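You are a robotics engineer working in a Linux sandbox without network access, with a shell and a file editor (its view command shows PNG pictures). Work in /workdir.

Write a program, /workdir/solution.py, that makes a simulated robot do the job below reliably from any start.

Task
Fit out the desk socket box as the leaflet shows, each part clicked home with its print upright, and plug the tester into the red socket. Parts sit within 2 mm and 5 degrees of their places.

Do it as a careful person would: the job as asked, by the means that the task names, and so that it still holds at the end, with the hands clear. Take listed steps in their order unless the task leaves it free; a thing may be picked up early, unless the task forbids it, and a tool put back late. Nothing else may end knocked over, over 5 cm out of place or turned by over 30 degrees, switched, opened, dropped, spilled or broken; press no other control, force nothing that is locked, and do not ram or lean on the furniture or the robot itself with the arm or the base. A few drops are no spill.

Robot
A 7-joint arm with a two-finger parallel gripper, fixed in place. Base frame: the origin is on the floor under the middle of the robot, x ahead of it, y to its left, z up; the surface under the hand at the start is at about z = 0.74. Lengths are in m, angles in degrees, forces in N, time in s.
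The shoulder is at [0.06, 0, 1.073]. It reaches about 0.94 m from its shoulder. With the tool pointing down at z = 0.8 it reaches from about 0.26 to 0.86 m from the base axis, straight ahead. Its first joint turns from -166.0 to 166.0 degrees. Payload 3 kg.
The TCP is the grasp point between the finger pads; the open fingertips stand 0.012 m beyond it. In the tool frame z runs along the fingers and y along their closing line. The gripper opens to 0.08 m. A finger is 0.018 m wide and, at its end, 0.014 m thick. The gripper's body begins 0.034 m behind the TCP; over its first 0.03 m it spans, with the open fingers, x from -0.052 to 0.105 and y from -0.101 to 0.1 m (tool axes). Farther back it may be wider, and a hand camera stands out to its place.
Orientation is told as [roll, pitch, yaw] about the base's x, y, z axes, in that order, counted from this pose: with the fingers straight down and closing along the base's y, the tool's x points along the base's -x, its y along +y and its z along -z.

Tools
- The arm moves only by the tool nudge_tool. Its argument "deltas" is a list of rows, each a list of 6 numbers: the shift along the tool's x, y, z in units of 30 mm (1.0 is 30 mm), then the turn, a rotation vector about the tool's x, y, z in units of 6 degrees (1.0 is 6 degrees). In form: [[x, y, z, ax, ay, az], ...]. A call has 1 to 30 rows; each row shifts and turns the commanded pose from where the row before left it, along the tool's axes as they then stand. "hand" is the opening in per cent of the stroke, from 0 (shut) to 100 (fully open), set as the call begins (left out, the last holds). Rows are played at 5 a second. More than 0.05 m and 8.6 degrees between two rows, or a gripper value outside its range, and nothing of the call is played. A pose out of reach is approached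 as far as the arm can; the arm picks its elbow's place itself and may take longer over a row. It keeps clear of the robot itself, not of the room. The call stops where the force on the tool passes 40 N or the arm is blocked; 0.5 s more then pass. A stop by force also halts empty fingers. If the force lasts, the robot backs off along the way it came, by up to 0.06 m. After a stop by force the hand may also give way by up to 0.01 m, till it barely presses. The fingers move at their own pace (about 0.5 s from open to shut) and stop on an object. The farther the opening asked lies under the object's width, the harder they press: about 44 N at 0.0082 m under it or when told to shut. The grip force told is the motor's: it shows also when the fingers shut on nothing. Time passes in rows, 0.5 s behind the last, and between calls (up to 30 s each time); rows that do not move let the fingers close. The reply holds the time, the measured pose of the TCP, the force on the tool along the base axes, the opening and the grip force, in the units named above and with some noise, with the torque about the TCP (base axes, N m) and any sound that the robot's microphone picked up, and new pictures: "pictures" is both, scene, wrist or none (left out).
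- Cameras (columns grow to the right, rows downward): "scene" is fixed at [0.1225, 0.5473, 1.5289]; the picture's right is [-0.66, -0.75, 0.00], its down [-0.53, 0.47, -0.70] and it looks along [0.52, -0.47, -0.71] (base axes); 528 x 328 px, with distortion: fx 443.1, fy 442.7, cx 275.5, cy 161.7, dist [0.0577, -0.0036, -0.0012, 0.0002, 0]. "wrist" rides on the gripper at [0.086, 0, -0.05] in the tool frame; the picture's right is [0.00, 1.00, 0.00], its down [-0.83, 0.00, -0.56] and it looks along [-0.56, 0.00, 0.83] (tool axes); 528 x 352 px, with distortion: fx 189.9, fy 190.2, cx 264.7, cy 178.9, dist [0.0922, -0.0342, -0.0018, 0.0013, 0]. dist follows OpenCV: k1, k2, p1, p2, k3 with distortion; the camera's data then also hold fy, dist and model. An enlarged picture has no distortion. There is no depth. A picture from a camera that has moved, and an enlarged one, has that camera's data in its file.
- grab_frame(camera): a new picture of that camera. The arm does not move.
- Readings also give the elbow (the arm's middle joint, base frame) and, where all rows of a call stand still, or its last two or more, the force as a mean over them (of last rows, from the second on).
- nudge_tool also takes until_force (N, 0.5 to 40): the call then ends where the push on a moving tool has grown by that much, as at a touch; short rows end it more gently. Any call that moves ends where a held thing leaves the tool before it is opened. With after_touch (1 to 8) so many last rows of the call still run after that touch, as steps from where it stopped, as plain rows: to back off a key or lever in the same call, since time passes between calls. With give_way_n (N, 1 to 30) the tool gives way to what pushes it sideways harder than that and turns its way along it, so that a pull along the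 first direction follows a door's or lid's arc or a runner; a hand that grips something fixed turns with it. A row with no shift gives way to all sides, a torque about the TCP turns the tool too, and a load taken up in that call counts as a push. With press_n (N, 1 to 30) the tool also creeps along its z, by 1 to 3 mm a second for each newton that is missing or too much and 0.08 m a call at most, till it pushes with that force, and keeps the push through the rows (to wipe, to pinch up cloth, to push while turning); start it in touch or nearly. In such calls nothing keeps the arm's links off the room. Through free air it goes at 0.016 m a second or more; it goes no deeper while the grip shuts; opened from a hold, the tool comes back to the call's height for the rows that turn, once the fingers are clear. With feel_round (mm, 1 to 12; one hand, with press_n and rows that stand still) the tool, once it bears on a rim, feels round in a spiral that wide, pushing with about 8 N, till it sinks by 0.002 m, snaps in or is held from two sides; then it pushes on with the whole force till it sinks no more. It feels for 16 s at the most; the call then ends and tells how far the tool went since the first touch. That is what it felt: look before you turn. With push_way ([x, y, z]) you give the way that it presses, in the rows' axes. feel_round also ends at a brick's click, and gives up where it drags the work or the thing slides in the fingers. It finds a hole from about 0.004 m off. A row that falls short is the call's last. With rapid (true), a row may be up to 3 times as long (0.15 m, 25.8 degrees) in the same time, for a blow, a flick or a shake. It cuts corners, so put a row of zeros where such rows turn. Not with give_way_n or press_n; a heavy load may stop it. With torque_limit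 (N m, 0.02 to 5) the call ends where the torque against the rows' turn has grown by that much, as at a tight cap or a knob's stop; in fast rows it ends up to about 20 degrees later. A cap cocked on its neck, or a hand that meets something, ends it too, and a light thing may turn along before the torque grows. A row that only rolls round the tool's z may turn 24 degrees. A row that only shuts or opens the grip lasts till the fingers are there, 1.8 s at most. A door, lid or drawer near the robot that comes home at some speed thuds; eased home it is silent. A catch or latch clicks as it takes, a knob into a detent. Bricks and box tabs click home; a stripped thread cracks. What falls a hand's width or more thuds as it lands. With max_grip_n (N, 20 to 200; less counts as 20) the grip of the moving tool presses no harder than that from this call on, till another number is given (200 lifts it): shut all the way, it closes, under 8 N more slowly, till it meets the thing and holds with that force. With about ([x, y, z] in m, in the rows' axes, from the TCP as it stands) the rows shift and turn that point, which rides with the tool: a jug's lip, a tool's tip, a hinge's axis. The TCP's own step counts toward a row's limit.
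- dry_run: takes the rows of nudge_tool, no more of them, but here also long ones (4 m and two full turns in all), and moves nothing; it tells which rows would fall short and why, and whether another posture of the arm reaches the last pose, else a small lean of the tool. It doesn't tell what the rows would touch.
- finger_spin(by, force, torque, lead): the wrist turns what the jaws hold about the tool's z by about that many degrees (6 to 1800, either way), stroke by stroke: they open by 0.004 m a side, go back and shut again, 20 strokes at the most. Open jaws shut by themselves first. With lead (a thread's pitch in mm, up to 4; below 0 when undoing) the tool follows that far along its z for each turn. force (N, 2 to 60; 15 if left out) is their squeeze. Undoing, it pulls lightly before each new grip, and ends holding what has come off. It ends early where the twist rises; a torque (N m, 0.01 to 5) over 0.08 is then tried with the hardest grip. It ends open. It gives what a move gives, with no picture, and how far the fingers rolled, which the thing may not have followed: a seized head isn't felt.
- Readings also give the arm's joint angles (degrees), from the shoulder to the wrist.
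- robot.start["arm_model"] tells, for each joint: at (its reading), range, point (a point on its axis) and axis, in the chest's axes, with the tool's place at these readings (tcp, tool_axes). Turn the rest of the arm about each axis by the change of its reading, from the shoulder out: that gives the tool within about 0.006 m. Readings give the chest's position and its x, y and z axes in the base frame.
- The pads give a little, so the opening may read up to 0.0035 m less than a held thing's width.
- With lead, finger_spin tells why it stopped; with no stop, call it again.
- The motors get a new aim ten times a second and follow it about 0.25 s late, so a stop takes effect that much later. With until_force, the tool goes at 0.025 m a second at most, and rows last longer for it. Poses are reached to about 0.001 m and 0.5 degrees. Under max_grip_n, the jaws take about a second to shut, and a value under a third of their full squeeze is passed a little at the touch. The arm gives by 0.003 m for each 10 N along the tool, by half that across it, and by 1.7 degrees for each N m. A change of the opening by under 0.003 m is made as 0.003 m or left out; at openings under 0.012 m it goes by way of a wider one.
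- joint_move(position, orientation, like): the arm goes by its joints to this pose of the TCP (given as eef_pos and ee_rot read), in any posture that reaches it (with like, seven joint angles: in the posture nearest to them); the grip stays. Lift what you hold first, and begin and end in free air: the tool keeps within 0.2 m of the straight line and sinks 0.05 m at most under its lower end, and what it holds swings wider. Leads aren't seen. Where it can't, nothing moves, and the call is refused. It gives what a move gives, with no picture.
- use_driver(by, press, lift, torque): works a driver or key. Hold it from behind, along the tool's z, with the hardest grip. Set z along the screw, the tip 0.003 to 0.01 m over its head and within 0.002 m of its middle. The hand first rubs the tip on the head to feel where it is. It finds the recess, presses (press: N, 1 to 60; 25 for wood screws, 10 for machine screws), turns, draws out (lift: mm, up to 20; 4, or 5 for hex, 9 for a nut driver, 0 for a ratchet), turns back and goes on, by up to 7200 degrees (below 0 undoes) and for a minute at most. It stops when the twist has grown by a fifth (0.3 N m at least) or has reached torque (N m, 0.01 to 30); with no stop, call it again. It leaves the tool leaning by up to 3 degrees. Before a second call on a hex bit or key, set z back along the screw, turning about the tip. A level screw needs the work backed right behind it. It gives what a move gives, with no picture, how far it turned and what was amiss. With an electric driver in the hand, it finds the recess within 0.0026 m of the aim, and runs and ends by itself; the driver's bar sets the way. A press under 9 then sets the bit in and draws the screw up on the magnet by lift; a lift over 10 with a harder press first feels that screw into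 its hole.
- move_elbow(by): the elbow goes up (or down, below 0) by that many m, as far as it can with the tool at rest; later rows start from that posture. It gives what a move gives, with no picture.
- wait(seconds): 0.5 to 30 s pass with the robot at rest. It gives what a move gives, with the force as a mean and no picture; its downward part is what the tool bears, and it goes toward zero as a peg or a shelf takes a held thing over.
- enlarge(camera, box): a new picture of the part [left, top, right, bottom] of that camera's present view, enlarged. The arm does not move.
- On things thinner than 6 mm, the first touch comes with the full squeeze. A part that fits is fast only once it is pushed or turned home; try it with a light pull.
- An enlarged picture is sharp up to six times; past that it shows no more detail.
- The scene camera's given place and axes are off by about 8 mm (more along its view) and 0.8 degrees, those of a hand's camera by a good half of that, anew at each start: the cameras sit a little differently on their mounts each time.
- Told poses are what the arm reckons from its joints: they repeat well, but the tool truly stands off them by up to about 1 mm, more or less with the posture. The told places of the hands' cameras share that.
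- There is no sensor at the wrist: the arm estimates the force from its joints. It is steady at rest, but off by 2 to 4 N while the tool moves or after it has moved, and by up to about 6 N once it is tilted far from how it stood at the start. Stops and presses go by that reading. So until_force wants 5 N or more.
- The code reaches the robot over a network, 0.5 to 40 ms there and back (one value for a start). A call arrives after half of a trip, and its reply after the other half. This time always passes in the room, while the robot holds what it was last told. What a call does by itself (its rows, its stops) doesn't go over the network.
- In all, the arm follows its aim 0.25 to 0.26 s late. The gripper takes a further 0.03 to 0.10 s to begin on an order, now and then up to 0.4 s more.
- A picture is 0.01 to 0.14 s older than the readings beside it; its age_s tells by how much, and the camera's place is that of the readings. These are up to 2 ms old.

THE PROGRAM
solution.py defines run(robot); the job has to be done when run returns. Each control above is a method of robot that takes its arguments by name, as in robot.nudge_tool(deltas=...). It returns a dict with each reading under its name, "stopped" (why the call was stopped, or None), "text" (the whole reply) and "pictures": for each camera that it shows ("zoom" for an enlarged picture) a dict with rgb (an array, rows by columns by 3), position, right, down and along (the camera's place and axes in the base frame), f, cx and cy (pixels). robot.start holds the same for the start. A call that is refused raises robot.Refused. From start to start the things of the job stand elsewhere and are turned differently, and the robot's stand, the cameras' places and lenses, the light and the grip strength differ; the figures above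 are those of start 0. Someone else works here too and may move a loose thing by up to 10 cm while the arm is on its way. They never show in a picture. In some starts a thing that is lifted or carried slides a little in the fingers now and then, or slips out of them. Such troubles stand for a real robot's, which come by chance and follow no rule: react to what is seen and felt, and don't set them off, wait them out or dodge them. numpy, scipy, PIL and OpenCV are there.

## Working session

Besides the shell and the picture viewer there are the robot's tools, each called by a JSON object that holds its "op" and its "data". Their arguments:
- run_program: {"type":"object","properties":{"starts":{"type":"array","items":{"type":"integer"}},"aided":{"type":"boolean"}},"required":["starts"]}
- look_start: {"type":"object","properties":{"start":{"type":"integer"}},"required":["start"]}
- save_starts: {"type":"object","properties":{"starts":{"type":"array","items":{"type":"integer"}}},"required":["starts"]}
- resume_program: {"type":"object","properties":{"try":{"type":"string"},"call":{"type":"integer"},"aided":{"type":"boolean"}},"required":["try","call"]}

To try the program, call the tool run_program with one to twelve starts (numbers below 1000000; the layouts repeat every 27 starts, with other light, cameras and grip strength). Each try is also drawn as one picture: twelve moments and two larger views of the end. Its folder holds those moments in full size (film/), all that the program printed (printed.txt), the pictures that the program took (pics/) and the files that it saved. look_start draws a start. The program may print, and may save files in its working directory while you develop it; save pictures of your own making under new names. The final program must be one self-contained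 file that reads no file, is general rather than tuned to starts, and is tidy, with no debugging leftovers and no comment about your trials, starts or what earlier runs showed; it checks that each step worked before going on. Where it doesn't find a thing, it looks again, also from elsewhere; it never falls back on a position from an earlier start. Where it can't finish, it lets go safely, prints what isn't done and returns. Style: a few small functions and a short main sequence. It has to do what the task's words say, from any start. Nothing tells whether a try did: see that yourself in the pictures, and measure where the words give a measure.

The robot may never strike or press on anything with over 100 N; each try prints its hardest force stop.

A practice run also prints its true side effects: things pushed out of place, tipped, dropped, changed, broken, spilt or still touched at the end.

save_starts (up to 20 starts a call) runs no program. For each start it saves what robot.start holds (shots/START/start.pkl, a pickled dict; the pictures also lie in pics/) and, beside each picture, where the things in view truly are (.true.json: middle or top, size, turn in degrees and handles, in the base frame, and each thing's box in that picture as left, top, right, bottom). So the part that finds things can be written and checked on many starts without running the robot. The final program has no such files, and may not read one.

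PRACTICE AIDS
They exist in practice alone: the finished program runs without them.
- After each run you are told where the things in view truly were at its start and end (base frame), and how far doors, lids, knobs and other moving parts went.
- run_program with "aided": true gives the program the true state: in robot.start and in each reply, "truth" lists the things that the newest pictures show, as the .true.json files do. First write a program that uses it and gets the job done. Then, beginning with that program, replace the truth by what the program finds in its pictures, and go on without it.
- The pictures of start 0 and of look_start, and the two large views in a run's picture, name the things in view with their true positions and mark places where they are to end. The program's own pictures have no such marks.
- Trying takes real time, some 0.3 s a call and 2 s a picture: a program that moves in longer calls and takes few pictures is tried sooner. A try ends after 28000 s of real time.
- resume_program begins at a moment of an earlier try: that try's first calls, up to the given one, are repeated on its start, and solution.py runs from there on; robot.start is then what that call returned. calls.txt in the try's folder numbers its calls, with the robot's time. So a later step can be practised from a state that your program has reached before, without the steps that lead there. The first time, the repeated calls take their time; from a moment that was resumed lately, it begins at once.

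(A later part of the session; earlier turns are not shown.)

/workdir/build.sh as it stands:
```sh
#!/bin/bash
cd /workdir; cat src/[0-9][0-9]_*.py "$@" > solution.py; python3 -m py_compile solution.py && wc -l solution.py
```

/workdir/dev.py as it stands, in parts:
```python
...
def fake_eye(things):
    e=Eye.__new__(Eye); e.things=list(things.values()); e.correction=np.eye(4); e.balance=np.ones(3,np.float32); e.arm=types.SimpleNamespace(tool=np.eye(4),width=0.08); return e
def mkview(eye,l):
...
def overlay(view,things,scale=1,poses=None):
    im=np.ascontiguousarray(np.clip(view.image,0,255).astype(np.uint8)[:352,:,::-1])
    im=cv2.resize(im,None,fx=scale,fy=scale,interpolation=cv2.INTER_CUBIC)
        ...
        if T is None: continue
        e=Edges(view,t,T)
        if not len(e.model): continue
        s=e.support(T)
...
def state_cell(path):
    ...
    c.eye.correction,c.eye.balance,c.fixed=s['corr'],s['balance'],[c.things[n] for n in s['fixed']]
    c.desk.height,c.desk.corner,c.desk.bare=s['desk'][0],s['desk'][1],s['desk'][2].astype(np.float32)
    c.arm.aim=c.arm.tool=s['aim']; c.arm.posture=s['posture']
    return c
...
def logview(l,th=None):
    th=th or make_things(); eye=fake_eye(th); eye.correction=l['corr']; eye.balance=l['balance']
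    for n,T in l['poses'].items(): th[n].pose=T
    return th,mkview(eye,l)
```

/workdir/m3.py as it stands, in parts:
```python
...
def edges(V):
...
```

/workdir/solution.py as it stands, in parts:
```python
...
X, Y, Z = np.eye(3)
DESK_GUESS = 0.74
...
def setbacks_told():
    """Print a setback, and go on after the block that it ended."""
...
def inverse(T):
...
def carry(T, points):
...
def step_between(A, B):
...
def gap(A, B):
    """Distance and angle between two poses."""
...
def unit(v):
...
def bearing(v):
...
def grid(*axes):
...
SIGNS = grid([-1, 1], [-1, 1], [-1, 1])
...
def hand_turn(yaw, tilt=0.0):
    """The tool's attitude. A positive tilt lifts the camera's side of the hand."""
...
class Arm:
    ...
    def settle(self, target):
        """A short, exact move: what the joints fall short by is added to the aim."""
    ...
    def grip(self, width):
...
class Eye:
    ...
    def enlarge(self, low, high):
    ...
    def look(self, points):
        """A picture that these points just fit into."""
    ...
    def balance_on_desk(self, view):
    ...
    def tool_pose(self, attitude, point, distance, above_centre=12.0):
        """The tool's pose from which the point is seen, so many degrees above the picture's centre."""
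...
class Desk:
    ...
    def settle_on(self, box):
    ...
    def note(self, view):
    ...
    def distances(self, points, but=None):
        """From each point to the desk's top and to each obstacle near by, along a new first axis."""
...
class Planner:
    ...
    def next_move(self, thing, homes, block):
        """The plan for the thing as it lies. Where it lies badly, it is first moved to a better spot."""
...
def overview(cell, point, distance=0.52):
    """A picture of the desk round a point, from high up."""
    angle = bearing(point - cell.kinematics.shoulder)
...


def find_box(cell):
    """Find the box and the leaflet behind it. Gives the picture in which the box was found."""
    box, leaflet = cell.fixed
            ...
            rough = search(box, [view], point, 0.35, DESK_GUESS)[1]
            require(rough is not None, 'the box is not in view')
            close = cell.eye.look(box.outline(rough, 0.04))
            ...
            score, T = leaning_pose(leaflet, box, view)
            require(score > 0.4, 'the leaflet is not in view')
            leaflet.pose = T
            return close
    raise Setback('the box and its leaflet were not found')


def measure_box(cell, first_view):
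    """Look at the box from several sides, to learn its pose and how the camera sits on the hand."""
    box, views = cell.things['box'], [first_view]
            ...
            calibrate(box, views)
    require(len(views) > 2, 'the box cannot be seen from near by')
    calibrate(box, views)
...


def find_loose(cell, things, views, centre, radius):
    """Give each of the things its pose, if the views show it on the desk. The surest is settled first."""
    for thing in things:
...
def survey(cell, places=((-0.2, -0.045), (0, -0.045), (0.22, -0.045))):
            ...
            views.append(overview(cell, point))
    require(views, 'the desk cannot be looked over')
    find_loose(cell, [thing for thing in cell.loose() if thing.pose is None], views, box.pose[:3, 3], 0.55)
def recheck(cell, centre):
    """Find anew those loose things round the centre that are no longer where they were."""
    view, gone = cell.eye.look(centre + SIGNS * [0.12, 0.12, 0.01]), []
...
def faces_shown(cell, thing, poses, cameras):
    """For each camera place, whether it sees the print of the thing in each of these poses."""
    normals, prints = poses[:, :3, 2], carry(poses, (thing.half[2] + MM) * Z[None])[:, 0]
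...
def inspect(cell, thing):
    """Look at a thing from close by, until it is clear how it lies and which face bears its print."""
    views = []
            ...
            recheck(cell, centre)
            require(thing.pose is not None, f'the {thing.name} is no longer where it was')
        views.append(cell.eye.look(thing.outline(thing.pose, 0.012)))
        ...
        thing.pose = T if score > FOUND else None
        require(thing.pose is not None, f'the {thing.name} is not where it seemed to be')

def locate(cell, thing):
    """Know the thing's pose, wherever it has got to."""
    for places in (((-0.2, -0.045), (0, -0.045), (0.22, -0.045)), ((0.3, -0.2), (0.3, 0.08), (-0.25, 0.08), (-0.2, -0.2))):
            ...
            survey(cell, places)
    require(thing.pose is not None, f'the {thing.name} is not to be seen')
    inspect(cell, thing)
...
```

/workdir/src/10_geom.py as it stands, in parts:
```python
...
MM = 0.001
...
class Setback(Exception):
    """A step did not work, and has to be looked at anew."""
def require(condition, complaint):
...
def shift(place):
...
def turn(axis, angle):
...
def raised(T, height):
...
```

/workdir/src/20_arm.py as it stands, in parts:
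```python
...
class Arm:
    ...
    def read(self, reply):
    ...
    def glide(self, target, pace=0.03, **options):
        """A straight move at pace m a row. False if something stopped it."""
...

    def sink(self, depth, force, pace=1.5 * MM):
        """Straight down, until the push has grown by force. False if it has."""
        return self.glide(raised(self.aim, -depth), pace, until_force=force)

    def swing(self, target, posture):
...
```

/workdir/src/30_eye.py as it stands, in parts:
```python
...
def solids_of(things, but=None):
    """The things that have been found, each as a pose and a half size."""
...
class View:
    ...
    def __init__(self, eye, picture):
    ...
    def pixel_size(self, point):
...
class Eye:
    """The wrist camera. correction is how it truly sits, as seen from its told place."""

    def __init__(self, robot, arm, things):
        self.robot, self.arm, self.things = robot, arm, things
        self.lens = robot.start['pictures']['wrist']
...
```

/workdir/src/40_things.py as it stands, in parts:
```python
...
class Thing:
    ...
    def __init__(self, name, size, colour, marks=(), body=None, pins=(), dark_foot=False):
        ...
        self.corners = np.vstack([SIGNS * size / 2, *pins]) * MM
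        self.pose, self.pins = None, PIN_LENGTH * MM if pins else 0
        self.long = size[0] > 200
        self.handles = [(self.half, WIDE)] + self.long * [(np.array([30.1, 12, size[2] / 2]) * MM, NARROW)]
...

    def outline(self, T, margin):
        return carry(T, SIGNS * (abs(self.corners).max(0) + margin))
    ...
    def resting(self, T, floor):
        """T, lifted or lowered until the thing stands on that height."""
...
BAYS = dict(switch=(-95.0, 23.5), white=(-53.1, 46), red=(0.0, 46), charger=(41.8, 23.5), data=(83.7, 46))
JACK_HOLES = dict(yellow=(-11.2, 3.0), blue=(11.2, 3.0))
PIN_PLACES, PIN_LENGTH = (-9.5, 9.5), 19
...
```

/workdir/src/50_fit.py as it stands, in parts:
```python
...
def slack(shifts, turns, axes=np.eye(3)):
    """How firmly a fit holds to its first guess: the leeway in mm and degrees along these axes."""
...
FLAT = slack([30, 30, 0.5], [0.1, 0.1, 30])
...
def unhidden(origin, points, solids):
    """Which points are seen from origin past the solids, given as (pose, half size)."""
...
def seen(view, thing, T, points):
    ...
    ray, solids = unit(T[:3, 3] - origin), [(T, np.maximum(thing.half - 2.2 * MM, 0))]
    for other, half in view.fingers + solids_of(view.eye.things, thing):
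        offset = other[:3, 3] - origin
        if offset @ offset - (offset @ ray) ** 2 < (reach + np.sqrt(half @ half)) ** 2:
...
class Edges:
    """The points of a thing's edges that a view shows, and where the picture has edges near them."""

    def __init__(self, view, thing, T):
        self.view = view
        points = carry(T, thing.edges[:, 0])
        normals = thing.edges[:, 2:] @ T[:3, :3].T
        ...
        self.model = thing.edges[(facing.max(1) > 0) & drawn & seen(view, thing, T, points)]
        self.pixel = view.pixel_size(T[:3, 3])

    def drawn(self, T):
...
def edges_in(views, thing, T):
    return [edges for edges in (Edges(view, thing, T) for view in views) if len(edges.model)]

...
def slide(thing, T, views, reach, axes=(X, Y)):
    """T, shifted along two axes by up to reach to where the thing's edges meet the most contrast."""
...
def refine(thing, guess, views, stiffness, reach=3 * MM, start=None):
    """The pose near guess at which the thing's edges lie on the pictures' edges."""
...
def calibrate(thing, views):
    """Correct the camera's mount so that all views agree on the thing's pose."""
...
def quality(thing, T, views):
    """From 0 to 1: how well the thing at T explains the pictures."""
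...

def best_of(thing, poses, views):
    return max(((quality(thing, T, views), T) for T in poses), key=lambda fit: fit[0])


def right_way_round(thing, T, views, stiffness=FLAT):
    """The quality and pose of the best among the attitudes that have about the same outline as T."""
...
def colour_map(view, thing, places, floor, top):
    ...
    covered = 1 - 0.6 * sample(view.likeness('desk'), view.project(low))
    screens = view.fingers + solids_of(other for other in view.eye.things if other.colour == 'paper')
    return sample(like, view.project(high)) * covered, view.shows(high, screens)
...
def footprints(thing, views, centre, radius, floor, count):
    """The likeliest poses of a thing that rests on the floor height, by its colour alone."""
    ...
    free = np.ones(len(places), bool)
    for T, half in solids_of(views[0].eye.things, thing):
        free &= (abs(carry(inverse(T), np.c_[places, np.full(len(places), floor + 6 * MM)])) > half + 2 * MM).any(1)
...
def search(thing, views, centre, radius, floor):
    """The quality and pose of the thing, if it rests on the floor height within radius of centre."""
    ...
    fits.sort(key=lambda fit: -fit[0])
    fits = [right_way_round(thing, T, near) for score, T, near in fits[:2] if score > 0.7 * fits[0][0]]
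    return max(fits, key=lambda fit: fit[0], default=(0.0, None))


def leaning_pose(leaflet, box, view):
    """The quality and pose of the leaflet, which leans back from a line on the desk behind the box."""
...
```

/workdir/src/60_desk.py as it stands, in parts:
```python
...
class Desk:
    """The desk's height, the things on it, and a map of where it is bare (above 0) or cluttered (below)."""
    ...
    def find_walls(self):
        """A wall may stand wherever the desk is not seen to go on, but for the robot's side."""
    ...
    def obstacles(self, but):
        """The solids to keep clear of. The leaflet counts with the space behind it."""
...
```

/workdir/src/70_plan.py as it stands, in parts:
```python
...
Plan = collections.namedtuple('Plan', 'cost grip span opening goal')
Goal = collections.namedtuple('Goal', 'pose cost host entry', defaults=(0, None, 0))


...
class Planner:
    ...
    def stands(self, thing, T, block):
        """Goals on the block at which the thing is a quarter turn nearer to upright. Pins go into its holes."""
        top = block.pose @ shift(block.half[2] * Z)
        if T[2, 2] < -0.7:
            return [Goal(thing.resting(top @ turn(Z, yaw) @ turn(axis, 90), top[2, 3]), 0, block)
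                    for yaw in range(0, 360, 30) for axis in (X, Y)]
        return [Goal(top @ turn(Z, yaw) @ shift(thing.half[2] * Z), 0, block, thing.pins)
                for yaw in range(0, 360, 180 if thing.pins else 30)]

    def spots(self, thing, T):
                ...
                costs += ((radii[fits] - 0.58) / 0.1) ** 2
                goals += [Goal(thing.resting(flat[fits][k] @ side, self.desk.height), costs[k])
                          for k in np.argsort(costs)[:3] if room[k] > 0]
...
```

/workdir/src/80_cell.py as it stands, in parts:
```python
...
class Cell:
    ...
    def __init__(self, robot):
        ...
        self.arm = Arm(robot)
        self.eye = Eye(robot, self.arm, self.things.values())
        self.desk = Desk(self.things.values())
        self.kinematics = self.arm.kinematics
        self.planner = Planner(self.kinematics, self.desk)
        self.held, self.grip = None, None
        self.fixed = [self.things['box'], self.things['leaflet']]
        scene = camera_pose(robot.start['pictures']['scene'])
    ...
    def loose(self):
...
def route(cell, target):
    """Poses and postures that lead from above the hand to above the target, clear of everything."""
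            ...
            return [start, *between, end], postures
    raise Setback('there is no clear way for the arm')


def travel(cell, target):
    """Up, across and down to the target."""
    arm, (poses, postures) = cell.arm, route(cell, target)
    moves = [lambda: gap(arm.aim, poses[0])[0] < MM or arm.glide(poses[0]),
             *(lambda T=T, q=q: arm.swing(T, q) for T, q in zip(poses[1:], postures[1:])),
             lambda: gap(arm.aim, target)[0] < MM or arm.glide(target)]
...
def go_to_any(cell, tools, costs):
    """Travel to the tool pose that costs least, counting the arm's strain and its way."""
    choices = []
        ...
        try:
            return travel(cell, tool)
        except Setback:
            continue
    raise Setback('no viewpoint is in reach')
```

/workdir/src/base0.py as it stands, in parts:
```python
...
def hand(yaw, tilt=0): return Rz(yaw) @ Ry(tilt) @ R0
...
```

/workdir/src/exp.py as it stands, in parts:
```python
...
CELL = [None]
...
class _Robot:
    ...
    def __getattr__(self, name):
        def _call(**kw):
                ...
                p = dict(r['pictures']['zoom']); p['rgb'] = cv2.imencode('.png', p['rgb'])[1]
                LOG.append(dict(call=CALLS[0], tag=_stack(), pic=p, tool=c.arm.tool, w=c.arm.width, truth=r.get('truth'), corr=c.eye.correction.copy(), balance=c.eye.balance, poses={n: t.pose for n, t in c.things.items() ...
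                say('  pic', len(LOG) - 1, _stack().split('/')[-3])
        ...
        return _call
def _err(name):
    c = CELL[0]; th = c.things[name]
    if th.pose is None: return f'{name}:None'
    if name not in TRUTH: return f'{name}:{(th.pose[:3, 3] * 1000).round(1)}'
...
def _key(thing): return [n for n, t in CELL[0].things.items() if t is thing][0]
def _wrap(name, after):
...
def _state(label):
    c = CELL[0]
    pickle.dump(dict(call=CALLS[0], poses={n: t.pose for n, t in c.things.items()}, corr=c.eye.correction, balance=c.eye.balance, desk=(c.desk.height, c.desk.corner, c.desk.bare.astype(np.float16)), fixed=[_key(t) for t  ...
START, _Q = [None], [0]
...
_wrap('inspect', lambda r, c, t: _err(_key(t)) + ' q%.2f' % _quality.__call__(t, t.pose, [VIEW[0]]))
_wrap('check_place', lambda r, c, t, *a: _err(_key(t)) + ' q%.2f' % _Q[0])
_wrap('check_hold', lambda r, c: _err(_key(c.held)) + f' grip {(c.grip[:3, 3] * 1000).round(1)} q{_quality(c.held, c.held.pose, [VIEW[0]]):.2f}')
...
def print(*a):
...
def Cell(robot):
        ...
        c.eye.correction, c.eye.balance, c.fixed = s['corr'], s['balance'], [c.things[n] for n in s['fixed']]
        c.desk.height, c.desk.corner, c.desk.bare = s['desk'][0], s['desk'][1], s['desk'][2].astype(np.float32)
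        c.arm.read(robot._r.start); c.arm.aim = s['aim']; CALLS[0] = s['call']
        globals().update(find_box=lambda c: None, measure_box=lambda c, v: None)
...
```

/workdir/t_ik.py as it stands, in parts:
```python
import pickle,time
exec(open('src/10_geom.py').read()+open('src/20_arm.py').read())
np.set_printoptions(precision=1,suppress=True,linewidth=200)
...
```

View /workdir/tmp/fit_bezel.png

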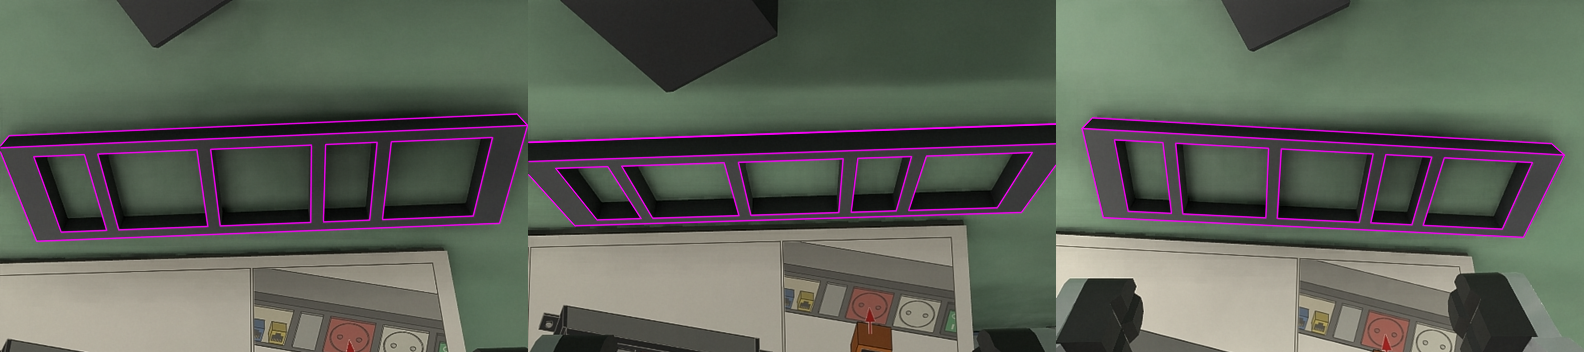

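```bash
cd /workdir && python3 - <<'E'
import re
def sub(f,a,b,n=1):
    s=open(f).read(); assert s.count(a)>=1,(f,a); open(f,'w').write(s.replace(a,b) if n==0 else s.replace(a,b,n))
# things: riders
sub('src/40_things.py',"        self.pose, self.pins = None, PIN_LENGTH * MM if pins else 0\n","        self.pose, self.fitted, self.pins = None, [], PIN_LENGTH * MM if pins else 0\n")
sub('src/50_fit.py','''    def __init__(self, view, thing, T):
        self.view = view
        points''','''    def __init__(self, view, thing, T, place):
        self.view, T = view, T @ shift(place)
        points''')
sub('src/50_fit.py','''        self.pixel = view.pixel_size(T[:3, 3])
''','''        self.model[:, 0] += place
        self.pixel = view.pixel_size(T[:3, 3])
''')
sub('src/50_fit.py','''    return [edges for edges in (Edges(view, thing, T) for view in views) if len(edges.model)]''',
'''    """The edges that the views show of a thing at T, and of the parts that are fitted into it."""
    sets = [Edges(view, part, T, place) for view in views for part, place in [(thing, np.zeros(3)), *thing.fitted]]
    return [edges for edges in sets if len(edges.model)]''')
sub('src/50_fit.py','solids_of(view.eye.things, thing):\n        offset','solids_of(view.eye.desk.things, thing):\n        offset')
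sub('src/50_fit.py','other for other in view.eye.things if','other for other in view.eye.desk.things if')
sub('src/50_fit.py','for T, half in solids_of(views[0].eye.things, thing):','for T, half in views[0].eye.desk.obstacles(thing):')
sub('src/30_eye.py','''    def __init__(self, robot, arm, things):
        self.robot, self.arm, self.things = robot, arm, things''','''    def __init__(self, robot, arm, desk):
        self.robot, self.arm, self.desk = robot, arm, desk''')
sub('src/80_cell.py','''        self.eye = Eye(robot, self.arm, self.things.values())
        self.desk = Desk(self.things.values())
''','''        self.desk = Desk(self.things.values())
        self.eye = Eye(robot, self.arm, self.desk)
''')
sub('src/20_arm.py','''    def sink(self, depth, force, pace=1.5 * MM):
        """Straight down, until the push has grown by force. False if it has."""
        return self.glide(raised(self.aim, -depth), pace, until_force=force)
''','''    def sink(self, depth, force, pace=1.5 * MM, up=Z):
        """Straight down, until the push has grown by force. False if it has."""
        return self.glide(shift(-depth * up) @ self.aim, pace, until_force=force)
''')
# goals
sub('src/70_plan.py',"Goal = collections.namedtuple('Goal', 'pose cost host entry', defaults=(0, None, 0))\n",'''

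class Goal(collections.namedtuple('Goal', 'seat host entry cost', defaults=(None, 0, 0))):
    """A pose for a part: on the desk, or in the frame of a host that it goes into by the depth entry."""

    @property
    def pose(self):
        return self.host.pose @ self.seat if self.host else self.seat
''')
sub('src/70_plan.py','''        top = block.pose @ shift(block.half[2] * Z)
        if T[2, 2] < -0.7:
            return [Goal(thing.resting(top @ turn(Z, yaw) @ turn(axis, 90), top[2, 3]), 0, block)
                    for yaw in range(0, 360, 30) for axis in (X, Y)]
        return [Goal(top @ turn(Z, yaw) @ shift(thing.half[2] * Z), 0, block, thing.pins)
                for yaw in range(0, 360, 180 if thing.pins else 30)]''','''        if T[2, 2] < -0.7:
            return [Goal(thing.resting(turn(Z, yaw) @ turn(axis, 90), block.half[2]), block)
                    for yaw in range(0, 360, 30) for axis in (X, Y)]
        return [Goal(raised(turn(Z, yaw), block.half[2] + thing.half[2]), block, thing.pins)
                for yaw in range(0, 360, 180 if thing.pins else 30)]''')
sub('src/70_plan.py',"self.desk.height), costs[k])","self.desk.height), cost=costs[k])")
# travel
sub('src/80_cell.py','''def travel(cell, target):
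    """Up, across and down to the target."""
    arm, (poses, postures) = cell.arm, route(cell, target)
''','''def travel(cell, target):
    """Up, across and down to the target."""
    arm, (poses, postures) = cell.arm, route(cell, target)
    require(poses, 'there is no clear way for the arm')
''')
sub('src/80_cell.py',"    raise Setback('there is no clear way for the arm')\n\n\ndef travel","    return None, None\n\n\ndef travel")
sub('src/80_cell.py','''        try:
            return travel(cell, tool)
        except Setback:
            continue
    raise Setback('no viewpoint is in reach')''','''        if route(cell, tool)[0]:
            travel(cell, tool)
            return True
    return False''')
sub('src/80_cell.py','''counting the arm's strain and its way."""''','''counting the arm's strain and its way. False if none is in reach."""''')
E
sed -n '/^def go_to_any/,$p' src/80_cell.py; cat runs/015_start1/trace.txt | sed -n 633,749p | cut -c1-190 | grep -v settle | head -60
```

```text
def go_to_any(cell, tools, costs):
    """Travel to the tool pose that costs least, counting the arm's strain and its way. False if none is in reach."""
    choices = []
    for tool, cost in zip(tools, costs):
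        posture, strain = cell.kinematics.solve(tool) if np.isfinite(cost) else (None, cost)
        if posture is not None and cell.room(posture[None])[0] > 0.03:
            choices.append((cost + strain / 2 + abs(posture - cell.arm.posture).max() / 250, tool))
    for _, tool in sorted(choices, key=lambda choice: choice[0])[:3]:
        if route(cell, tool)[0]:
            travel(cell, tool)
            return True
    return False


[514] ==== fit bezel
[515] locate/inspect/go_to_any/travel/swing t618 [809.7 198.9 965.3] err [0. 0. 0.] [0. 0. 0.] F [-0.2 0.7 -0.1] w25.8 
[516] pic 112 recheck
[516] find_loose (0.0s)
[517] pic 113 inspect
[517] inspect bezel: d[0. -0.4 -1.6] tilt 0.1/0 yaw 87.7/87.0 z 0.746 q0.89 (0.3s)
[517] plan bezel cost 2.1 grip [0. 0. 10.5] span 60 tilts 0 0 goal [0.504 0.373 0.744] (2.1s)
[518] take/grip t621 [809.7 198.5 965.2] err [0.5 0.2 -0.1] [-0.07 0.27 0.2] F [-0.2 0.3 0.] w68.0 
[519] take/travel/swing t623 [823.3 218.7 835.1] err [0. 0. 0.] [0. 0. 0.] F [0.7 -0.2 -0.4] w68.0 
[520] take/travel t624 [823.4 218.8 805.4] err [0.4 0.2 0.5] [-0.19 0.25 0.29] F [0.8 -0.4 0.1] w68.0 
[521] pic 114 check_place
[521] check_place bezel: d[0.7 0.2 -1.4] tilt 0.2/0 yaw 87.7/87.0 z 0.746 q0.85 (0.1s)
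[526] take/sink t630 [823.9 219.5 755.6] err [0.2 0.1 0.6] [-0.16 0.31 0.31] F [-0.3 0.2 1.5] w68.0 
[527] take/grip t631 [823.9 219.5 755.5] err [0.2 0.1 0.5] [-0.16 0.31 -0.09] F [0.3 1.2 1.3] w59.2 
[528] take t633 [823.7 219.9 786.2] err [0. 0.5 1.2] [-0.17 0.11 -0.19] F [0.6 -1.1 -0.9] w0.0 stopped in row 4: the held thing left the tool; the commande
[528] PRINT Setback: the bezel did not come up: stopped in row 4: the held thing left the tool; the commanded pose is now the measured one.
[529] recover/grip t634 [823.6 219.9 786.] err [-0.1 0. -0.2] [-0. -0. 0.1] F [0.7 -1. -0.7] w9.9 
[530] locate/survey/overview/go_to_any/travel t635 [823.5 219.9 834.7] err [-0.2 0. -0.5] [-0. -0. 0.1] F [1.6 -1. -1.5] w9.9 
[531] locate/survey/overview/go_to_any/travel/swing t637 [576.3 320.9 1181.5] err [0. 0. 0.] [0. 0. 0.] F [1.5 -0.4 -0.4] w9.9 
[532] pic 115 survey
[533] locate/survey/overview/go_to_any/travel/swing t638 [639.9 151.5 1184.5] err [0. 0. 0.] [0. 0. 0.] F [3.5 1.7 -0.2] w9.9 
[534] pic 116 survey
[535] locate/survey/overview/go_to_any/travel/swing t641 [642.3 -74.5 1184.] err [0. 0. 0.] [0. 0. 0.] F [2.4 -0.8 -0.9] w9.9 
[536] pic 117 survey
[536] find_loose bezel: d[0.5 0.6 -1.1] tilt 0.0/0 yaw 88.0/88.0 z 0.746 (1.4s)
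[537] locate/inspect/go_to_any/travel/swing t645 [798.4 220.6 964.9] err [0. 0. 0.] [0. 0. 0.] F [0.8 -0.4 1.] w9.9 
[538] pic 118 recheck
[538] find_loose (0.0s)
[539] pic 119 inspect
[539] inspect bezel: d[1. -0.4 -1.4] tilt 0.1/0 yaw 88.0/88.0 z 0.746 q0.90 (0.3s)
[539] plan bezel cost 2.1 grip [0. 0. 10.5] span 60 tilts 0 0 goal [0.504 0.373 0.744] (2.0s)
[540] take/grip t648 [798.5 220.6 965.] err [0.1 0. -0.] [0. 0. 0.] F [0.7 -0.5 1.] w68.3 
[541] take/travel/swing t649 [824.4 218. 835.] err [0. 0. 0.] [0. 0. 0.] F [2.9 -1.3 -0.2] w68.3 
[542] take/travel t650 [824.3 218.9 805.7] err [0.3 0.3 0.6] [-0.22 0.14 0.02] F [2. 1. 0.1] w68.3 
[543] pic 120 check_place
[543] check_place bezel: d[1.4 -0.1 -0.9] tilt 0.1/0 yaw 88.0/88.0 z 0.746 q0.85 (0.1s)
[548] take/sink t656 [823.6 218.5 756.] err [-0.1 -0.4 1.3] [-0.09 0.13 0.15] F [1.9 0.1 2.3] w68.3 
[549] take/grip t657 [823.6 218.6 756.] err [-0.1 -0.3 1.3] [-0.09 0.13 0.15] F [1.5 0.1 2.5] w59.2 
[550] take t658 [823.6 218.4 785.4] err [-0.1 -0.5 0.7] [-0.09 0.13 0.15] F [0.3 -0.9 -2.4] w59.2 
[551] set_down/line_up/travel t660 [823.1 218.8 841.] err [-0.6 -0.1 0.6] [-0.08 0.23 0.15] F [1. -0.7 -0.8] w59.2 
[552] set_down/line_up/travel/swing t663 [505. 371.7 840.6] err [0. 0. 0.] [0. 0. 0.] F [2.5 0.2 -0.6] w59.2 
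[553] set_down/line_up/travel t664 [505.2 372.2 767.2] err [0.3 -0.1 0.1] [-0.14 -0.04 -0.3] F [1.2 -1.5 0.8] w59.2 
[554] pic 121 check_hold
[554] check_hold bezel: d[0.1 -1. -1.1] tilt 0.9/1 yaw -120.0/-120.0 z 0.753 grip [-0.6 -1.6 15.3] q0.77 (0.1s)
[559] set_down/sink t669 [503.3 373.9 760.4] err [0.2 -0.5 4.4] [-0.11 -0.03 -0.08] F [1. 0.5 1.3] w59.2 stopped in row 4: the force on the tool changed by as much a
[560] set_down/let_go t669 [503.3 373.9 760.4] err [0. 0. 0.] [0. 0. 0.] F [0.9 0.3 1.7] w59.2 
[561] set_down/let_go/grip t670 [503.3 373.9 760.4] err [0. 0. 0.] [0. 0. 0.] F [1. 0.4 1.4] w69.0 
[562] set_down/let_go t672 [502.9 374.4 799.4] err [-0.4 0.5 -1.] [0. 0. 0.] F [2.1 -0.1 -0.1] w69.0 
[563] locate/inspect/go_to_any/travel t673 [502.9 374.1 835.4] err [-0.4 0.2 0.1] [0.04 -0.14 0.] F [0.8 0.3 -1.5] w69.0 
[564] locate/inspect/go_to_any/travel/swing t674 [527.7 363.1 965.5] err [0. 0. 0.] [0. 0. 0.] F [1.6 0.1 -1.8] w69.0 
[565] pic 122 recheck
[565] find_loose (0.0s)
[566] pic 123 inspect
[566] inspect bezel: d[0.3 -0.4 -1.5] tilt 0.1/0 yaw -120.1/-120.0 z 0.746 q0.88 (0.3s)
[566] plan bezel cost 1.2 grip [0. 0. 9.] span 58 tilts -0 0 goal [0.666 0.146 0.785] (0.7s)
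[567] take/grip t676 [527.7 363.3 965.4] err [0.1 0.2 0.1] [0.03 0.09 0.1] F [1.7 -0.1 -1.9] w76.2 
[568] take/travel/swing t679 [504.3 372.5 834.9] err [0. 0. 0.] [0. 0. 0.] F [0.5 -0.7 1.6] w76.2 
[569] take/travel t680 [504.2 372.5 804.2] err [-0.1 -0.1 0.7] [-0.14 -0.04 0.1] F [0.2 1.2 0.3] w76.2 
[570] pic 124 check_place
[570] check_place bezel: d[0.4 0.1 -0.9] tilt 0.2/0 yaw -120.0/-120.0 z 0.746 q0.81 (0.0s)
```

```bash
cd /workdir && cat > src/85_find.py <<'E'
# ---------------------------------------------------------------- finding things

DOUBTFUL, FOUND, SURE = 0.5, 0.6, 0.72
NEAR_BOX = ((-0.2, -0.045), (0, -0.045), (0.22, -0.045))
FAR_FROM_BOX = ((0.3, -0.2), (0.3, 0.08), (-0.25, 0.08), (-0.2, -0.2))


def overview(cell, point):
    """A picture of the desk round a point, from high up."""
    angle = bearing(point - cell.kinematics.shoulder)
    yaws, tilts = grid([0, -20, 20], [17, 8, 26, -2, -15]).T
    tools = cell.eye.tool_pose(hand_turn(angle + yaws, tilts), point, 0.52)
    require(go_to_any(cell, tools, abs(yaws) / 20 + abs(tilts - 17) / 9), 'a viewpoint is out of reach')
    return cell.eye.enlarge(cell.eye.size * [0.13, 0], cell.eye.size * [0.87, 0.74])


def look_round(cell, outline, distance, sides):
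    """Pictures of these points, with the hand turned and tilted by about the angles of each side."""
    centre = outline.mean(0)
    for yaw, tilt in sides:
        yaws, tilts = grid([0, -15, 15, -30, 30], [0, 10, -10, -20]).T
        attitudes = hand_turn(bearing(centre - cell.kinematics.shoulder) + yaw + yaws, tilt + tilts)
        if go_to_any(cell, cell.eye.tool_pose(attitudes, centre, distance), abs(yaws) / 15 + abs(tilts) / 10):
            yield cell.eye.look(outline)


def find_box(cell):
    """Find the box and the leaflet behind it. Gives the picture in which the box was found."""
    box, leaflet = cell.fixed
    for turned in (-7, -35, 20, -20, 5):
        point = cell.kinematics.shoulder * [1, 1, 0] + 0.62 * turn(Z, cell.work_bearing + turned)[:3, 0] + DESK_GUESS * Z
        with setbacks_told():
            view = overview(cell, point)
            cell.eye.balance_on_desk(view)
            rough = search(box, [view], point, 0.35, DESK_GUESS)[1]
            require(rough is not None, 'the box is not in view')
            close = cell.eye.look(box.outline(rough, 0.04))
            score, T = search(box, [close], rough[:3, 3], 0.02, DESK_GUESS)
            require(score > FOUND, 'the box is not in view')
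            box.pose = T
            score, T = leaning_pose(leaflet, box, view)
            require(score > 0.4, 'the leaflet is not in view')
            leaflet.pose = T
            return close
    raise Setback('the box and its leaflet were not found')


def measure_box(cell, first_view):
    """Look at the box from several sides, to learn its pose and how the camera sits on the hand."""
    box, views = cell.things['box'], [first_view]
    for view in look_round(cell, raised_points(box.outline(box.pose, 0.015), 0.01), 0.22, ((0, 25), (-90, 0), (0, -20), (90, 0))):
        views.append(view)
        calibrate(box, views)
    require(len(views) > 2, 'the box cannot be seen from near by')
    calibrate(box, views)
    cell.desk.settle_on(box)


def find_loose(cell, things, views, centre, radius):
    """Give each of the things its pose, if the views show it on the desk. The surest is settled first."""
    for thing in things:
        thing.lose()
    fits = {thing: search(thing, views, centre, radius, cell.desk.height) for thing in things}
    for thing in sorted(things, key=lambda thing: -fits[thing][0]):
        score, T = fits[thing]
        if score > FOUND and cell.desk.distances(T[None, :3, 3])[1:].min(initial=1) < 4 * MM:
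            score, T = search(thing, views, centre, radius, cell.desk.height)
        thing.pose = T if score > FOUND else None
    for view in views:
        cell.desk.note(view)


def survey(cell, places):
    """Look for all that is missing, from above these places round the box. Gives the pictures."""
    views = []
    for point in carry(cell.desk.frame, np.c_[places, np.zeros(len(places))]):
        with setbacks_told():
            views.append(overview(cell, point))
    require(views, 'the desk cannot be looked over')
    find_loose(cell, [thing for thing in cell.loose() if thing.pose is None], views, cell.desk.frame[:3, 3], 0.55)
    cell.desk.find_walls()
    return views


def hunt(cell, thing, place):
    """Look for a thing round a place, from three sides. It may lie on top of others, or lean on them."""
    centre, radius = np.r_[place[:2], cell.desk.height + 0.02], 0.12 + thing.half.max()
    views = list(look_round(cell, centre + SIGNS * [radius, radius, 0.02], 0.3, ((0, 10), (100, 5), (-100, 5))))
    if views:
        score, T = search(thing, views, centre, radius, cell.desk.height)
        if score < SURE and len(views) > 1:
            score, T = better((score, T), tumbled(thing, views, centre, radius))
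        thing.pose = T if score > DOUBTFUL else None


def hiding_places(cell, thing):
    """Where a missing thing was last, where pictures of the whole desk hint at it, and on top of the box."""
    if thing.last_place is not None:
        yield thing.last_place
    for places in (NEAR_BOX, FAR_FROM_BOX):
        views = survey(cell, places)
        if thing.pose is not None:
            return
        for T in footprints(thing, views, cell.desk.frame[:3, 3], 0.55, cell.desk.height, 2):
            yield T[:3, 3]
    yield from carry(cell.desk.frame, np.outer([-0.08, 0.08], X))


def recheck(cell, centre):
    """Find anew those loose things round the centre that are no longer where they were."""
    view, gone = cell.eye.look(centre + SIGNS * [0.12, 0.12, 0.01]), []
    for thing in cell.loose():
        T = thing.pose
        if T is not None and np.linalg.norm(T[:3, 3] - centre) < 0.08 + thing.half.max():
            shown = sum(len(edges.model) for edges in edges_in([view], thing, T)) > len(thing.edges) / 4
            if shown and quality(thing, refine(thing, T, [view], FLAT), [view]) < DOUBTFUL - 0.1:
                gone.append(thing)
    find_loose(cell, gone, [view], centre, 0.2)


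def faces_shown(cell, thing, poses, cameras):
    """For each camera place, whether it sees the print of the thing in each of these poses."""
    normals, prints = poses[:, :3, 2], carry(poses, (thing.half[2] + MM) * Z[None])[:, 0]
    others = solids_of(cell.things.values(), thing)
    return np.array([((unit(camera - prints) * normals).sum(1) > 0.35) & unhidden(camera, prints, others)
                     for camera in cameras]).reshape(-1, len(poses))


def next_viewpoint(cell, thing, views, unsure):
    """Go where faces are seen that may bear the print, or, if unsure, to a new side. False if none is needed."""
    centre, before = thing.pose[:3, 3], np.reshape([view.camera[:3, 3] for view in views], (-1, 3))
    poses = np.array([thing.pose, *(thing.pose @ Q for Q in thing.lookalikes)])
    unseen = ~faces_shown(cell, thing, poses, before).any(0)
    if not (unsure or unseen[0]):
        return False
    yaws, tilts = grid(np.arange(0, 360, 20), [-28, -14, 0, 15]).T
    tools = cell.eye.tool_pose(hand_turn(yaws, tilts), centre, 0.17 + thing.half.max())
    cameras, others = (tools @ cell.eye.mount)[:, :3, 3], solids_of(cell.things.values(), thing)
    news = faces_shown(cell, thing, poses, cameras) & unseen
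    clear = np.array([unhidden(camera, thing.outline(thing.pose, -2 * MM), others).mean() for camera in cameras])
    repeated = (unit(cameras - centre) @ unit(before - centre).T).max(1, initial=0.7)
    costs = 4 * (1 - clear) + 10 * repeated - 2 * news[:, 0] - 3 * news.sum(1) / max(unseen.sum(), 1) + abs(tilts) / 30
    return go_to_any(cell, tools, np.where(news.any(1) | unsure, costs, np.inf))


def inspect(cell, thing):
    """Look at a thing from close by, until it is clear how it lies and which face bears its print."""
    views, score = [], 0
    while len(views) < 5 and next_viewpoint(cell, thing, views, score < SURE and len(views) < 3):
        if not views:
            recheck(cell, thing.pose[:3, 3])
            require(thing.pose is not None, f'the {thing.name} is no longer where it was')
        views.append(cell.eye.look(thing.outline(thing.pose, 0.015)))
        score, T = right_way_round(thing, refine(thing, slide(thing, thing.pose, views, 6 * MM), views, FLAT), views)
        if score < SURE and len(views) > 1:
            score, T = better((score, T), tumbled(thing, views, thing.pose[:3, 3], 0.02))
        thing.pose = T
    if score < DOUBTFUL:
        thing.lose()
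        raise Setback(f'the {thing.name} is not where it seemed to be')


def locate(cell, thing):
    """Know the thing's pose, wherever it has got to."""
    places = hiding_places(cell, thing)
    while True:
        if thing.pose is not None:
            with setbacks_told():
                return inspect(cell, thing)
            thing.lose()
        place = next(places, None)
        if place is not None:
            hunt(cell, thing, place)
        require(place is not None or thing.pose is not None, f'the {thing.name} is not to be seen')


E
python3 - <<'E'
def sub(f,a,b):
    s=open(f).read(); assert s.count(a)>=1,(f,a); open(f,'w').write(s.replace(a,b,1))
sub('/workdir/src/85_find.py','''    for view in look_round(cell, raised_points(box.outline(box.pose, 0.015), 0.01), 0.22, ((0, 25), (-90, 0), (0, -20), (90, 0))):''','''    outline = box.outline(raised(box.pose, 0.005), 0.015)
    for view in look_round(cell, outline, 0.22, ((0, 25), (-90, 0), (0, -20), (90, 0))):''')
sub('/workdir/src/40_things.py',"        self.pose, self.fitted, self.pins = None, [], PIN_LENGTH * MM if pins else 0\n","        self.pose, self.last_place, self.fitted = None, None, []\n        self.pins = PIN_LENGTH * MM if pins else 0\n")
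sub('/workdir/src/40_things.py',"    def outline(self, T, margin):","""    def lose(self):
        if self.pose is not None:
            self.pose, self.last_place = None, self.pose[:3, 3]

    def outline(self, T, margin):""")
sub('/workdir/src/50_fit.py','''def best_of(thing, poses, views):
    return max(((quality(thing, T, views), T) for T in poses), key=lambda fit: fit[0])
''','''def better(*fits):
    """The best of some pairs of a quality and a pose."""
    return max(fits, key=lambda fit: fit[0], default=(0.0, None))


def best_of(thing, poses, views):
    return better(*((quality(thing, T, views), T) for T in poses))
''')
sub('/workdir/src/50_fit.py','''    fits = [right_way_round(thing, T, near) for score, T, near in fits[:2] if score > 0.7 * fits[0][0]]
    return max(fits, key=lambda fit: fit[0], default=(0.0, None))
''','''    return better(*(right_way_round(thing, T, near) for score, T, near in fits[:2] if score > 0.7 * fits[0][0]))
''')
sub('/workdir/src/80_cell.py',"        self.held, self.grip = None, None\n","        self.held, self.grip, self.origin = None, None, None\n")
E
cat > src/55_tumble.py <<'E'
def tumbled(thing, views, centre, radius):
    return 0.0, None


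E
cat > src/90_job.py <<'E'
# ---------------------------------------------------------------- taking and fitting parts

Seat = collections.namedtuple('Seat', 'host place entry')
SEATS = {name: Seat('box', (BAYS[name][0], 0, 13), 28) for name in ('red', 'white', 'data', 'charger', 'switch')}
SEATS.update({name: Seat('data', (*hole, 18), 18.2) for name, hole in JACK_HOLES.items()})
SEATS.update(bezel=Seat('box', (0, 0, 26), 14), tester=Seat('red', (0, 0, 39), PIN_LENGTH))
HOVER, PUSH = 12 * MM, 31


def measure(cell, thing, leeway):
    """The quality and pose of a thing, from one more picture of where it should be."""
    views = [cell.eye.look(thing.outline(thing.pose, 0.008))]
    return best_of(thing, [refine(thing, thing.pose, views, leeway, start=slide(thing, thing.pose, views, 3 * MM))], views)


def check_place(cell, thing):
    """Make sure that a loose thing is still where it was, and take its exact place."""
    score, T = measure(cell, thing, slack([5, 5, 1], [0.3, 0.3, 5]))
    if score < DOUBTFUL:
        thing.lose()
        raise Setback(f'the {thing.name} is not where it was')
    thing.pose = T


def check_hold(cell):
    """Measure how the held thing sits between the fingers. It can slide and turn along the pads only."""
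    thing, tool = cell.held, cell.arm.tool
    guess, axes = tool @ inverse(cell.grip), tool[:3, :3]
    view = cell.eye.look(thing.outline(guess, 0.008))
    leeway, fits = slack([5, 0.5, 5], [0.5, 10, 0.5], axes), []
    for angles in ((0,), (-7, 7, -15, 15, -25, 25)):
        starts = [slide(thing, tool @ turn(Y, angle) @ inverse(cell.grip), [view], 7 * MM, axes.T[::2]) for angle in angles]
        fits += [refine(thing, T, [view], leeway) for T in starts + [guess]]
        score, T = best_of(thing, fits, [view])
        if score > 0.75:
            break
    require(score > DOUBTFUL, f'the {thing.name} is not in the fingers as it was taken')
    thing.pose, cell.grip = T, inverse(T) @ tool


def over(goal, grip, height):
    """The tool's pose that holds a thing so high above the rim of its goal."""
    return raised(goal.pose, goal.entry + height) @ grip


def preview(cell, plan):
    """Measure the host from where the hand will bring the part, so that the arm's small errors cancel."""
    host = plan.goal.host
    travel(cell, over(plan.goal, plan.grip, HOVER))
    host.pose = measure(cell, host, slack([2, 2, 1], [0.1, 0.1, 0.3 if host.long else 1]))[1]


def take(cell, thing, plan):
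    arm, across = cell.arm, (thing.pose @ plan.grip)[:3, 1]
    up = unit(Z - across[2] * across)
    arm.grip(plan.opening)
    travel(cell, shift(0.05 * up) @ thing.pose @ plan.grip)
    check_place(cell, thing)
    tool = thing.pose @ plan.grip
    arm.settle(shift(0.04 * up) @ tool)
    if not arm.sink(0.04, 8, 4 * MM, up):
        require(gap(arm.tool, tool)[0] < 2.5 * MM, f'the fingers met something on the way to the {thing.name}')
        arm.glide(raised(arm.tool, 0.5 * MM))
    arm.grip(0)
    require(abs(arm.width - plan.span + MM) < 4 * MM, f'the fingers missed the {thing.name}')
    cell.held, cell.origin = thing, thing.pose
    cell.grip = plan.grip @ shift(carry(inverse(tool), arm.tool[None, :3, 3])[0] * [1, 0, 1])
    require(arm.glide(raised(arm.aim, 0.03), 0.008), f'the {thing.name} did not come up with the hand')


def let_go(cell, T=None):
    """Take the load off, open the fingers a little and rise. What they held is then expected at T."""
    arm = cell.arm
    arm.glide(arm.tool)
    if cell.held:
        cell.held.pose, cell.held = T, None
    arm.grip(arm.width + 0.01)
    arm.glide(raised(arm.aim, 0.04), 0.01)


def line_up(cell, goal):
    """Bring the held thing over its goal by eye, and past the rim if there is one. Gives the way left to go."""
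    arm = cell.arm
    for offset in np.array([(0, 0), (0, 0), (1, 0), (-1, 0), (0, 1), (0, -1)]) * 1.2 * MM:
        travel(cell, over(goal, cell.grip, HOVER))
        check_hold(cell)
        if goal.host in cell.loose():
            check_place(cell, goal.host)
        arm.settle(shift([*offset, 0]) @ over(goal, cell.grip, 2.5 * MM))
        if not goal.entry or arm.sink(8.5 * MM, 6):
            return arm.tool[2, 3] - (goal.pose @ cell.grip)[2, 3]
    raise Setback(f'the {cell.held.name} does not go into the {goal.host.name}')


def set_down(cell, goal):
    cell.arm.sink(line_up(cell, goal) + 3 * MM, 5)
    let_go(cell, goal.pose)


def push_home(cell, goal):
    """Push the held part into its host, and check by ear and by eye that it is home."""
    arm, thing, way = cell.arm, cell.held, line_up(cell, goal)
    arm.sounds.clear()
    arm.sink(way + 12 * MM, PUSH)
    let_go(cell, goal.pose)
    score, T = measure(cell, thing, slack([3, 3, 5], [3, 3, 3]))
    print(thing.name, arm.sounds, round(score, 2), (inverse(goal.pose) @ T)[:3, 3] * 1000, np.degrees(step_between(goal.pose, T)[3:]))


def recover(cell):
    """After a setback, get the hand free. What it still holds goes back to where it came from."""
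    arm = cell.arm
    for _ in range(3):
        thing = cell.held
        if thing:
            arm.grip(0)
            thing.pose = arm.tool @ inverse(cell.grip)
            if arm.width < 5 * MM:
                thing.lose()
                cell.held = None
        with setbacks_told():
            if cell.held:
                travel(cell, raised(cell.origin @ cell.grip, 0.025))
                arm.sink(0.04, 5)
            return let_go(cell, cell.origin)
    arm.sink(arm.tool[2, 3] - cell.desk.height, 5)
    let_go(cell)


def fit(cell, name):
    """Bring one part from where it lies to its place."""
    thing, block, seat = cell.things[name], cell.things['block'], SEATS[name]
    host, place = cell.things[seat.host], np.array(seat.place) * MM
    homes = [Goal(shift(place) @ turn(Z, yaw), host, seat.entry * MM) for yaw in (0, 180)[:1 + thing.dark_foot]]
    for _ in range(12):
        with setbacks_told():
            if block.pose is None:
                locate(cell, block)
            locate(cell, thing)
            plan = cell.planner.next_move(thing, homes, block)
            if plan.goal.host is not host:
                take(cell, thing, plan)
                set_down(cell, plan.goal)
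                continue
            preview(cell, plan)
            take(cell, thing, plan)
            push_home(cell, plan.goal)
            host.fitted.append((thing, place))
            cell.fixed.append(thing)
            return
        recover(cell)
    raise Setback(f'the {thing.name} is not fitted')


def run(robot):
    cell = Cell(robot)
    measure_box(cell, find_box(cell))
    survey(cell, NEAR_BOX)
    for name in SEATS:
        fit(cell, name)
E
python3 - <<'E'
def sub(f,a,b):
    s=open(f).read(); assert s.count(a)>=1,(f,a); open(f,'w').write(s.replace(a,b,1))
f='/workdir/src/exp.py'
sub(f,"desk=(c.desk.height, c.desk.corner, c.desk.bare.astype(np.float16))","desk=(c.desk.height, c.desk.frame, c.desk.bare.astype(np.float16), c.desk.walls), fitted={n: [(_key(p), x) for p, x in t.fitted] for n, t in c.things.items()}")
sub(f,"        c.desk.height, c.desk.corner, c.desk.bare = s['desk'][0], s['desk'][1], s['desk'][2].astype(np.float32)\n","        c.desk.height, c.desk.frame, c.desk.bare, c.desk.walls = s['desk'][0], s['desk'][1], s['desk'][2].astype(np.float32), s['desk'][3]\n        for n, l in s['fitted'].items(): c.things[n].fitted = [(c.things[p], x) for p, x in l]\n")
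sub(f,"held=c.held and c.held.name, grip=c.grip))","held=c.held and c.held.name, grip=c.grip, walls=c.desk.walls, height=c.desk.height, fitted={n: [(_key(p), x) for p, x in t.fitted] for n, t in c.things.items()}))")
sub(f,"_wrap('check_place', lambda r, c, t, *a: _err(_key(t)) + ' q%.2f' % _Q[0])","_wrap('measure', lambda r, c, t, *a: _err(_key(t), r[1]) + ' q%.2f' % r[0] + f' moved {(step_between(t.pose, r[1])[:3] * 1000).round(1)}')\n_wrap('hunt', lambda r, c, t, *a: _err(_key(t)))\n_wrap('tumbled', lambda r, t, *a: _err(_key(t), r[1]) + ' q%.2f' % r[0])")
sub(f,"""def _err(name):
    c = CELL[0]; th = c.things[name]
""","""def _err(name, T=None):
    c = CELL[0]; th = __import__('copy').copy(c.things[name])
    if T is not None: th.pose = T
""")
f='/workdir/dev.py'
sub(f,"e.things=list(things.values());","e.desk=Desk(things.values());")
sub(f,"    c.desk.height,c.desk.corner,c.desk.bare=s['desk'][0],s['desk'][1],s['desk'][2].astype(np.float32)\n","    c.desk.height,c.desk.frame,c.desk.bare,c.desk.walls=s['desk'][0],s['desk'][1],s['desk'][2].astype(np.float32),s['desk'][3]\n    for n,l in s['fitted'].items(): c.things[n].fitted=[(c.things[p],x) for p,x in l]\n")
sub(f,"    for n,T in l['poses'].items(): th[n].pose=T\n","    for n,T in l['poses'].items(): th[n].pose=T\n    for n,ls in l.get('fitted',{}).items(): th[n].fitted=[(th[p],x) for p,x in ls]\n    eye.desk.walls=l.get('walls',[]); eye.desk.height=l.get('height',0.74)\n")
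sub(f,"e=Edges(view,t,T)","e=Edges(view,t,T,np.zeros(3))")
E
./build.sh src/exp.py && python3 -m pyflakes solution.py 2>/dev/null | head
```

```text
1583 solution.py
```

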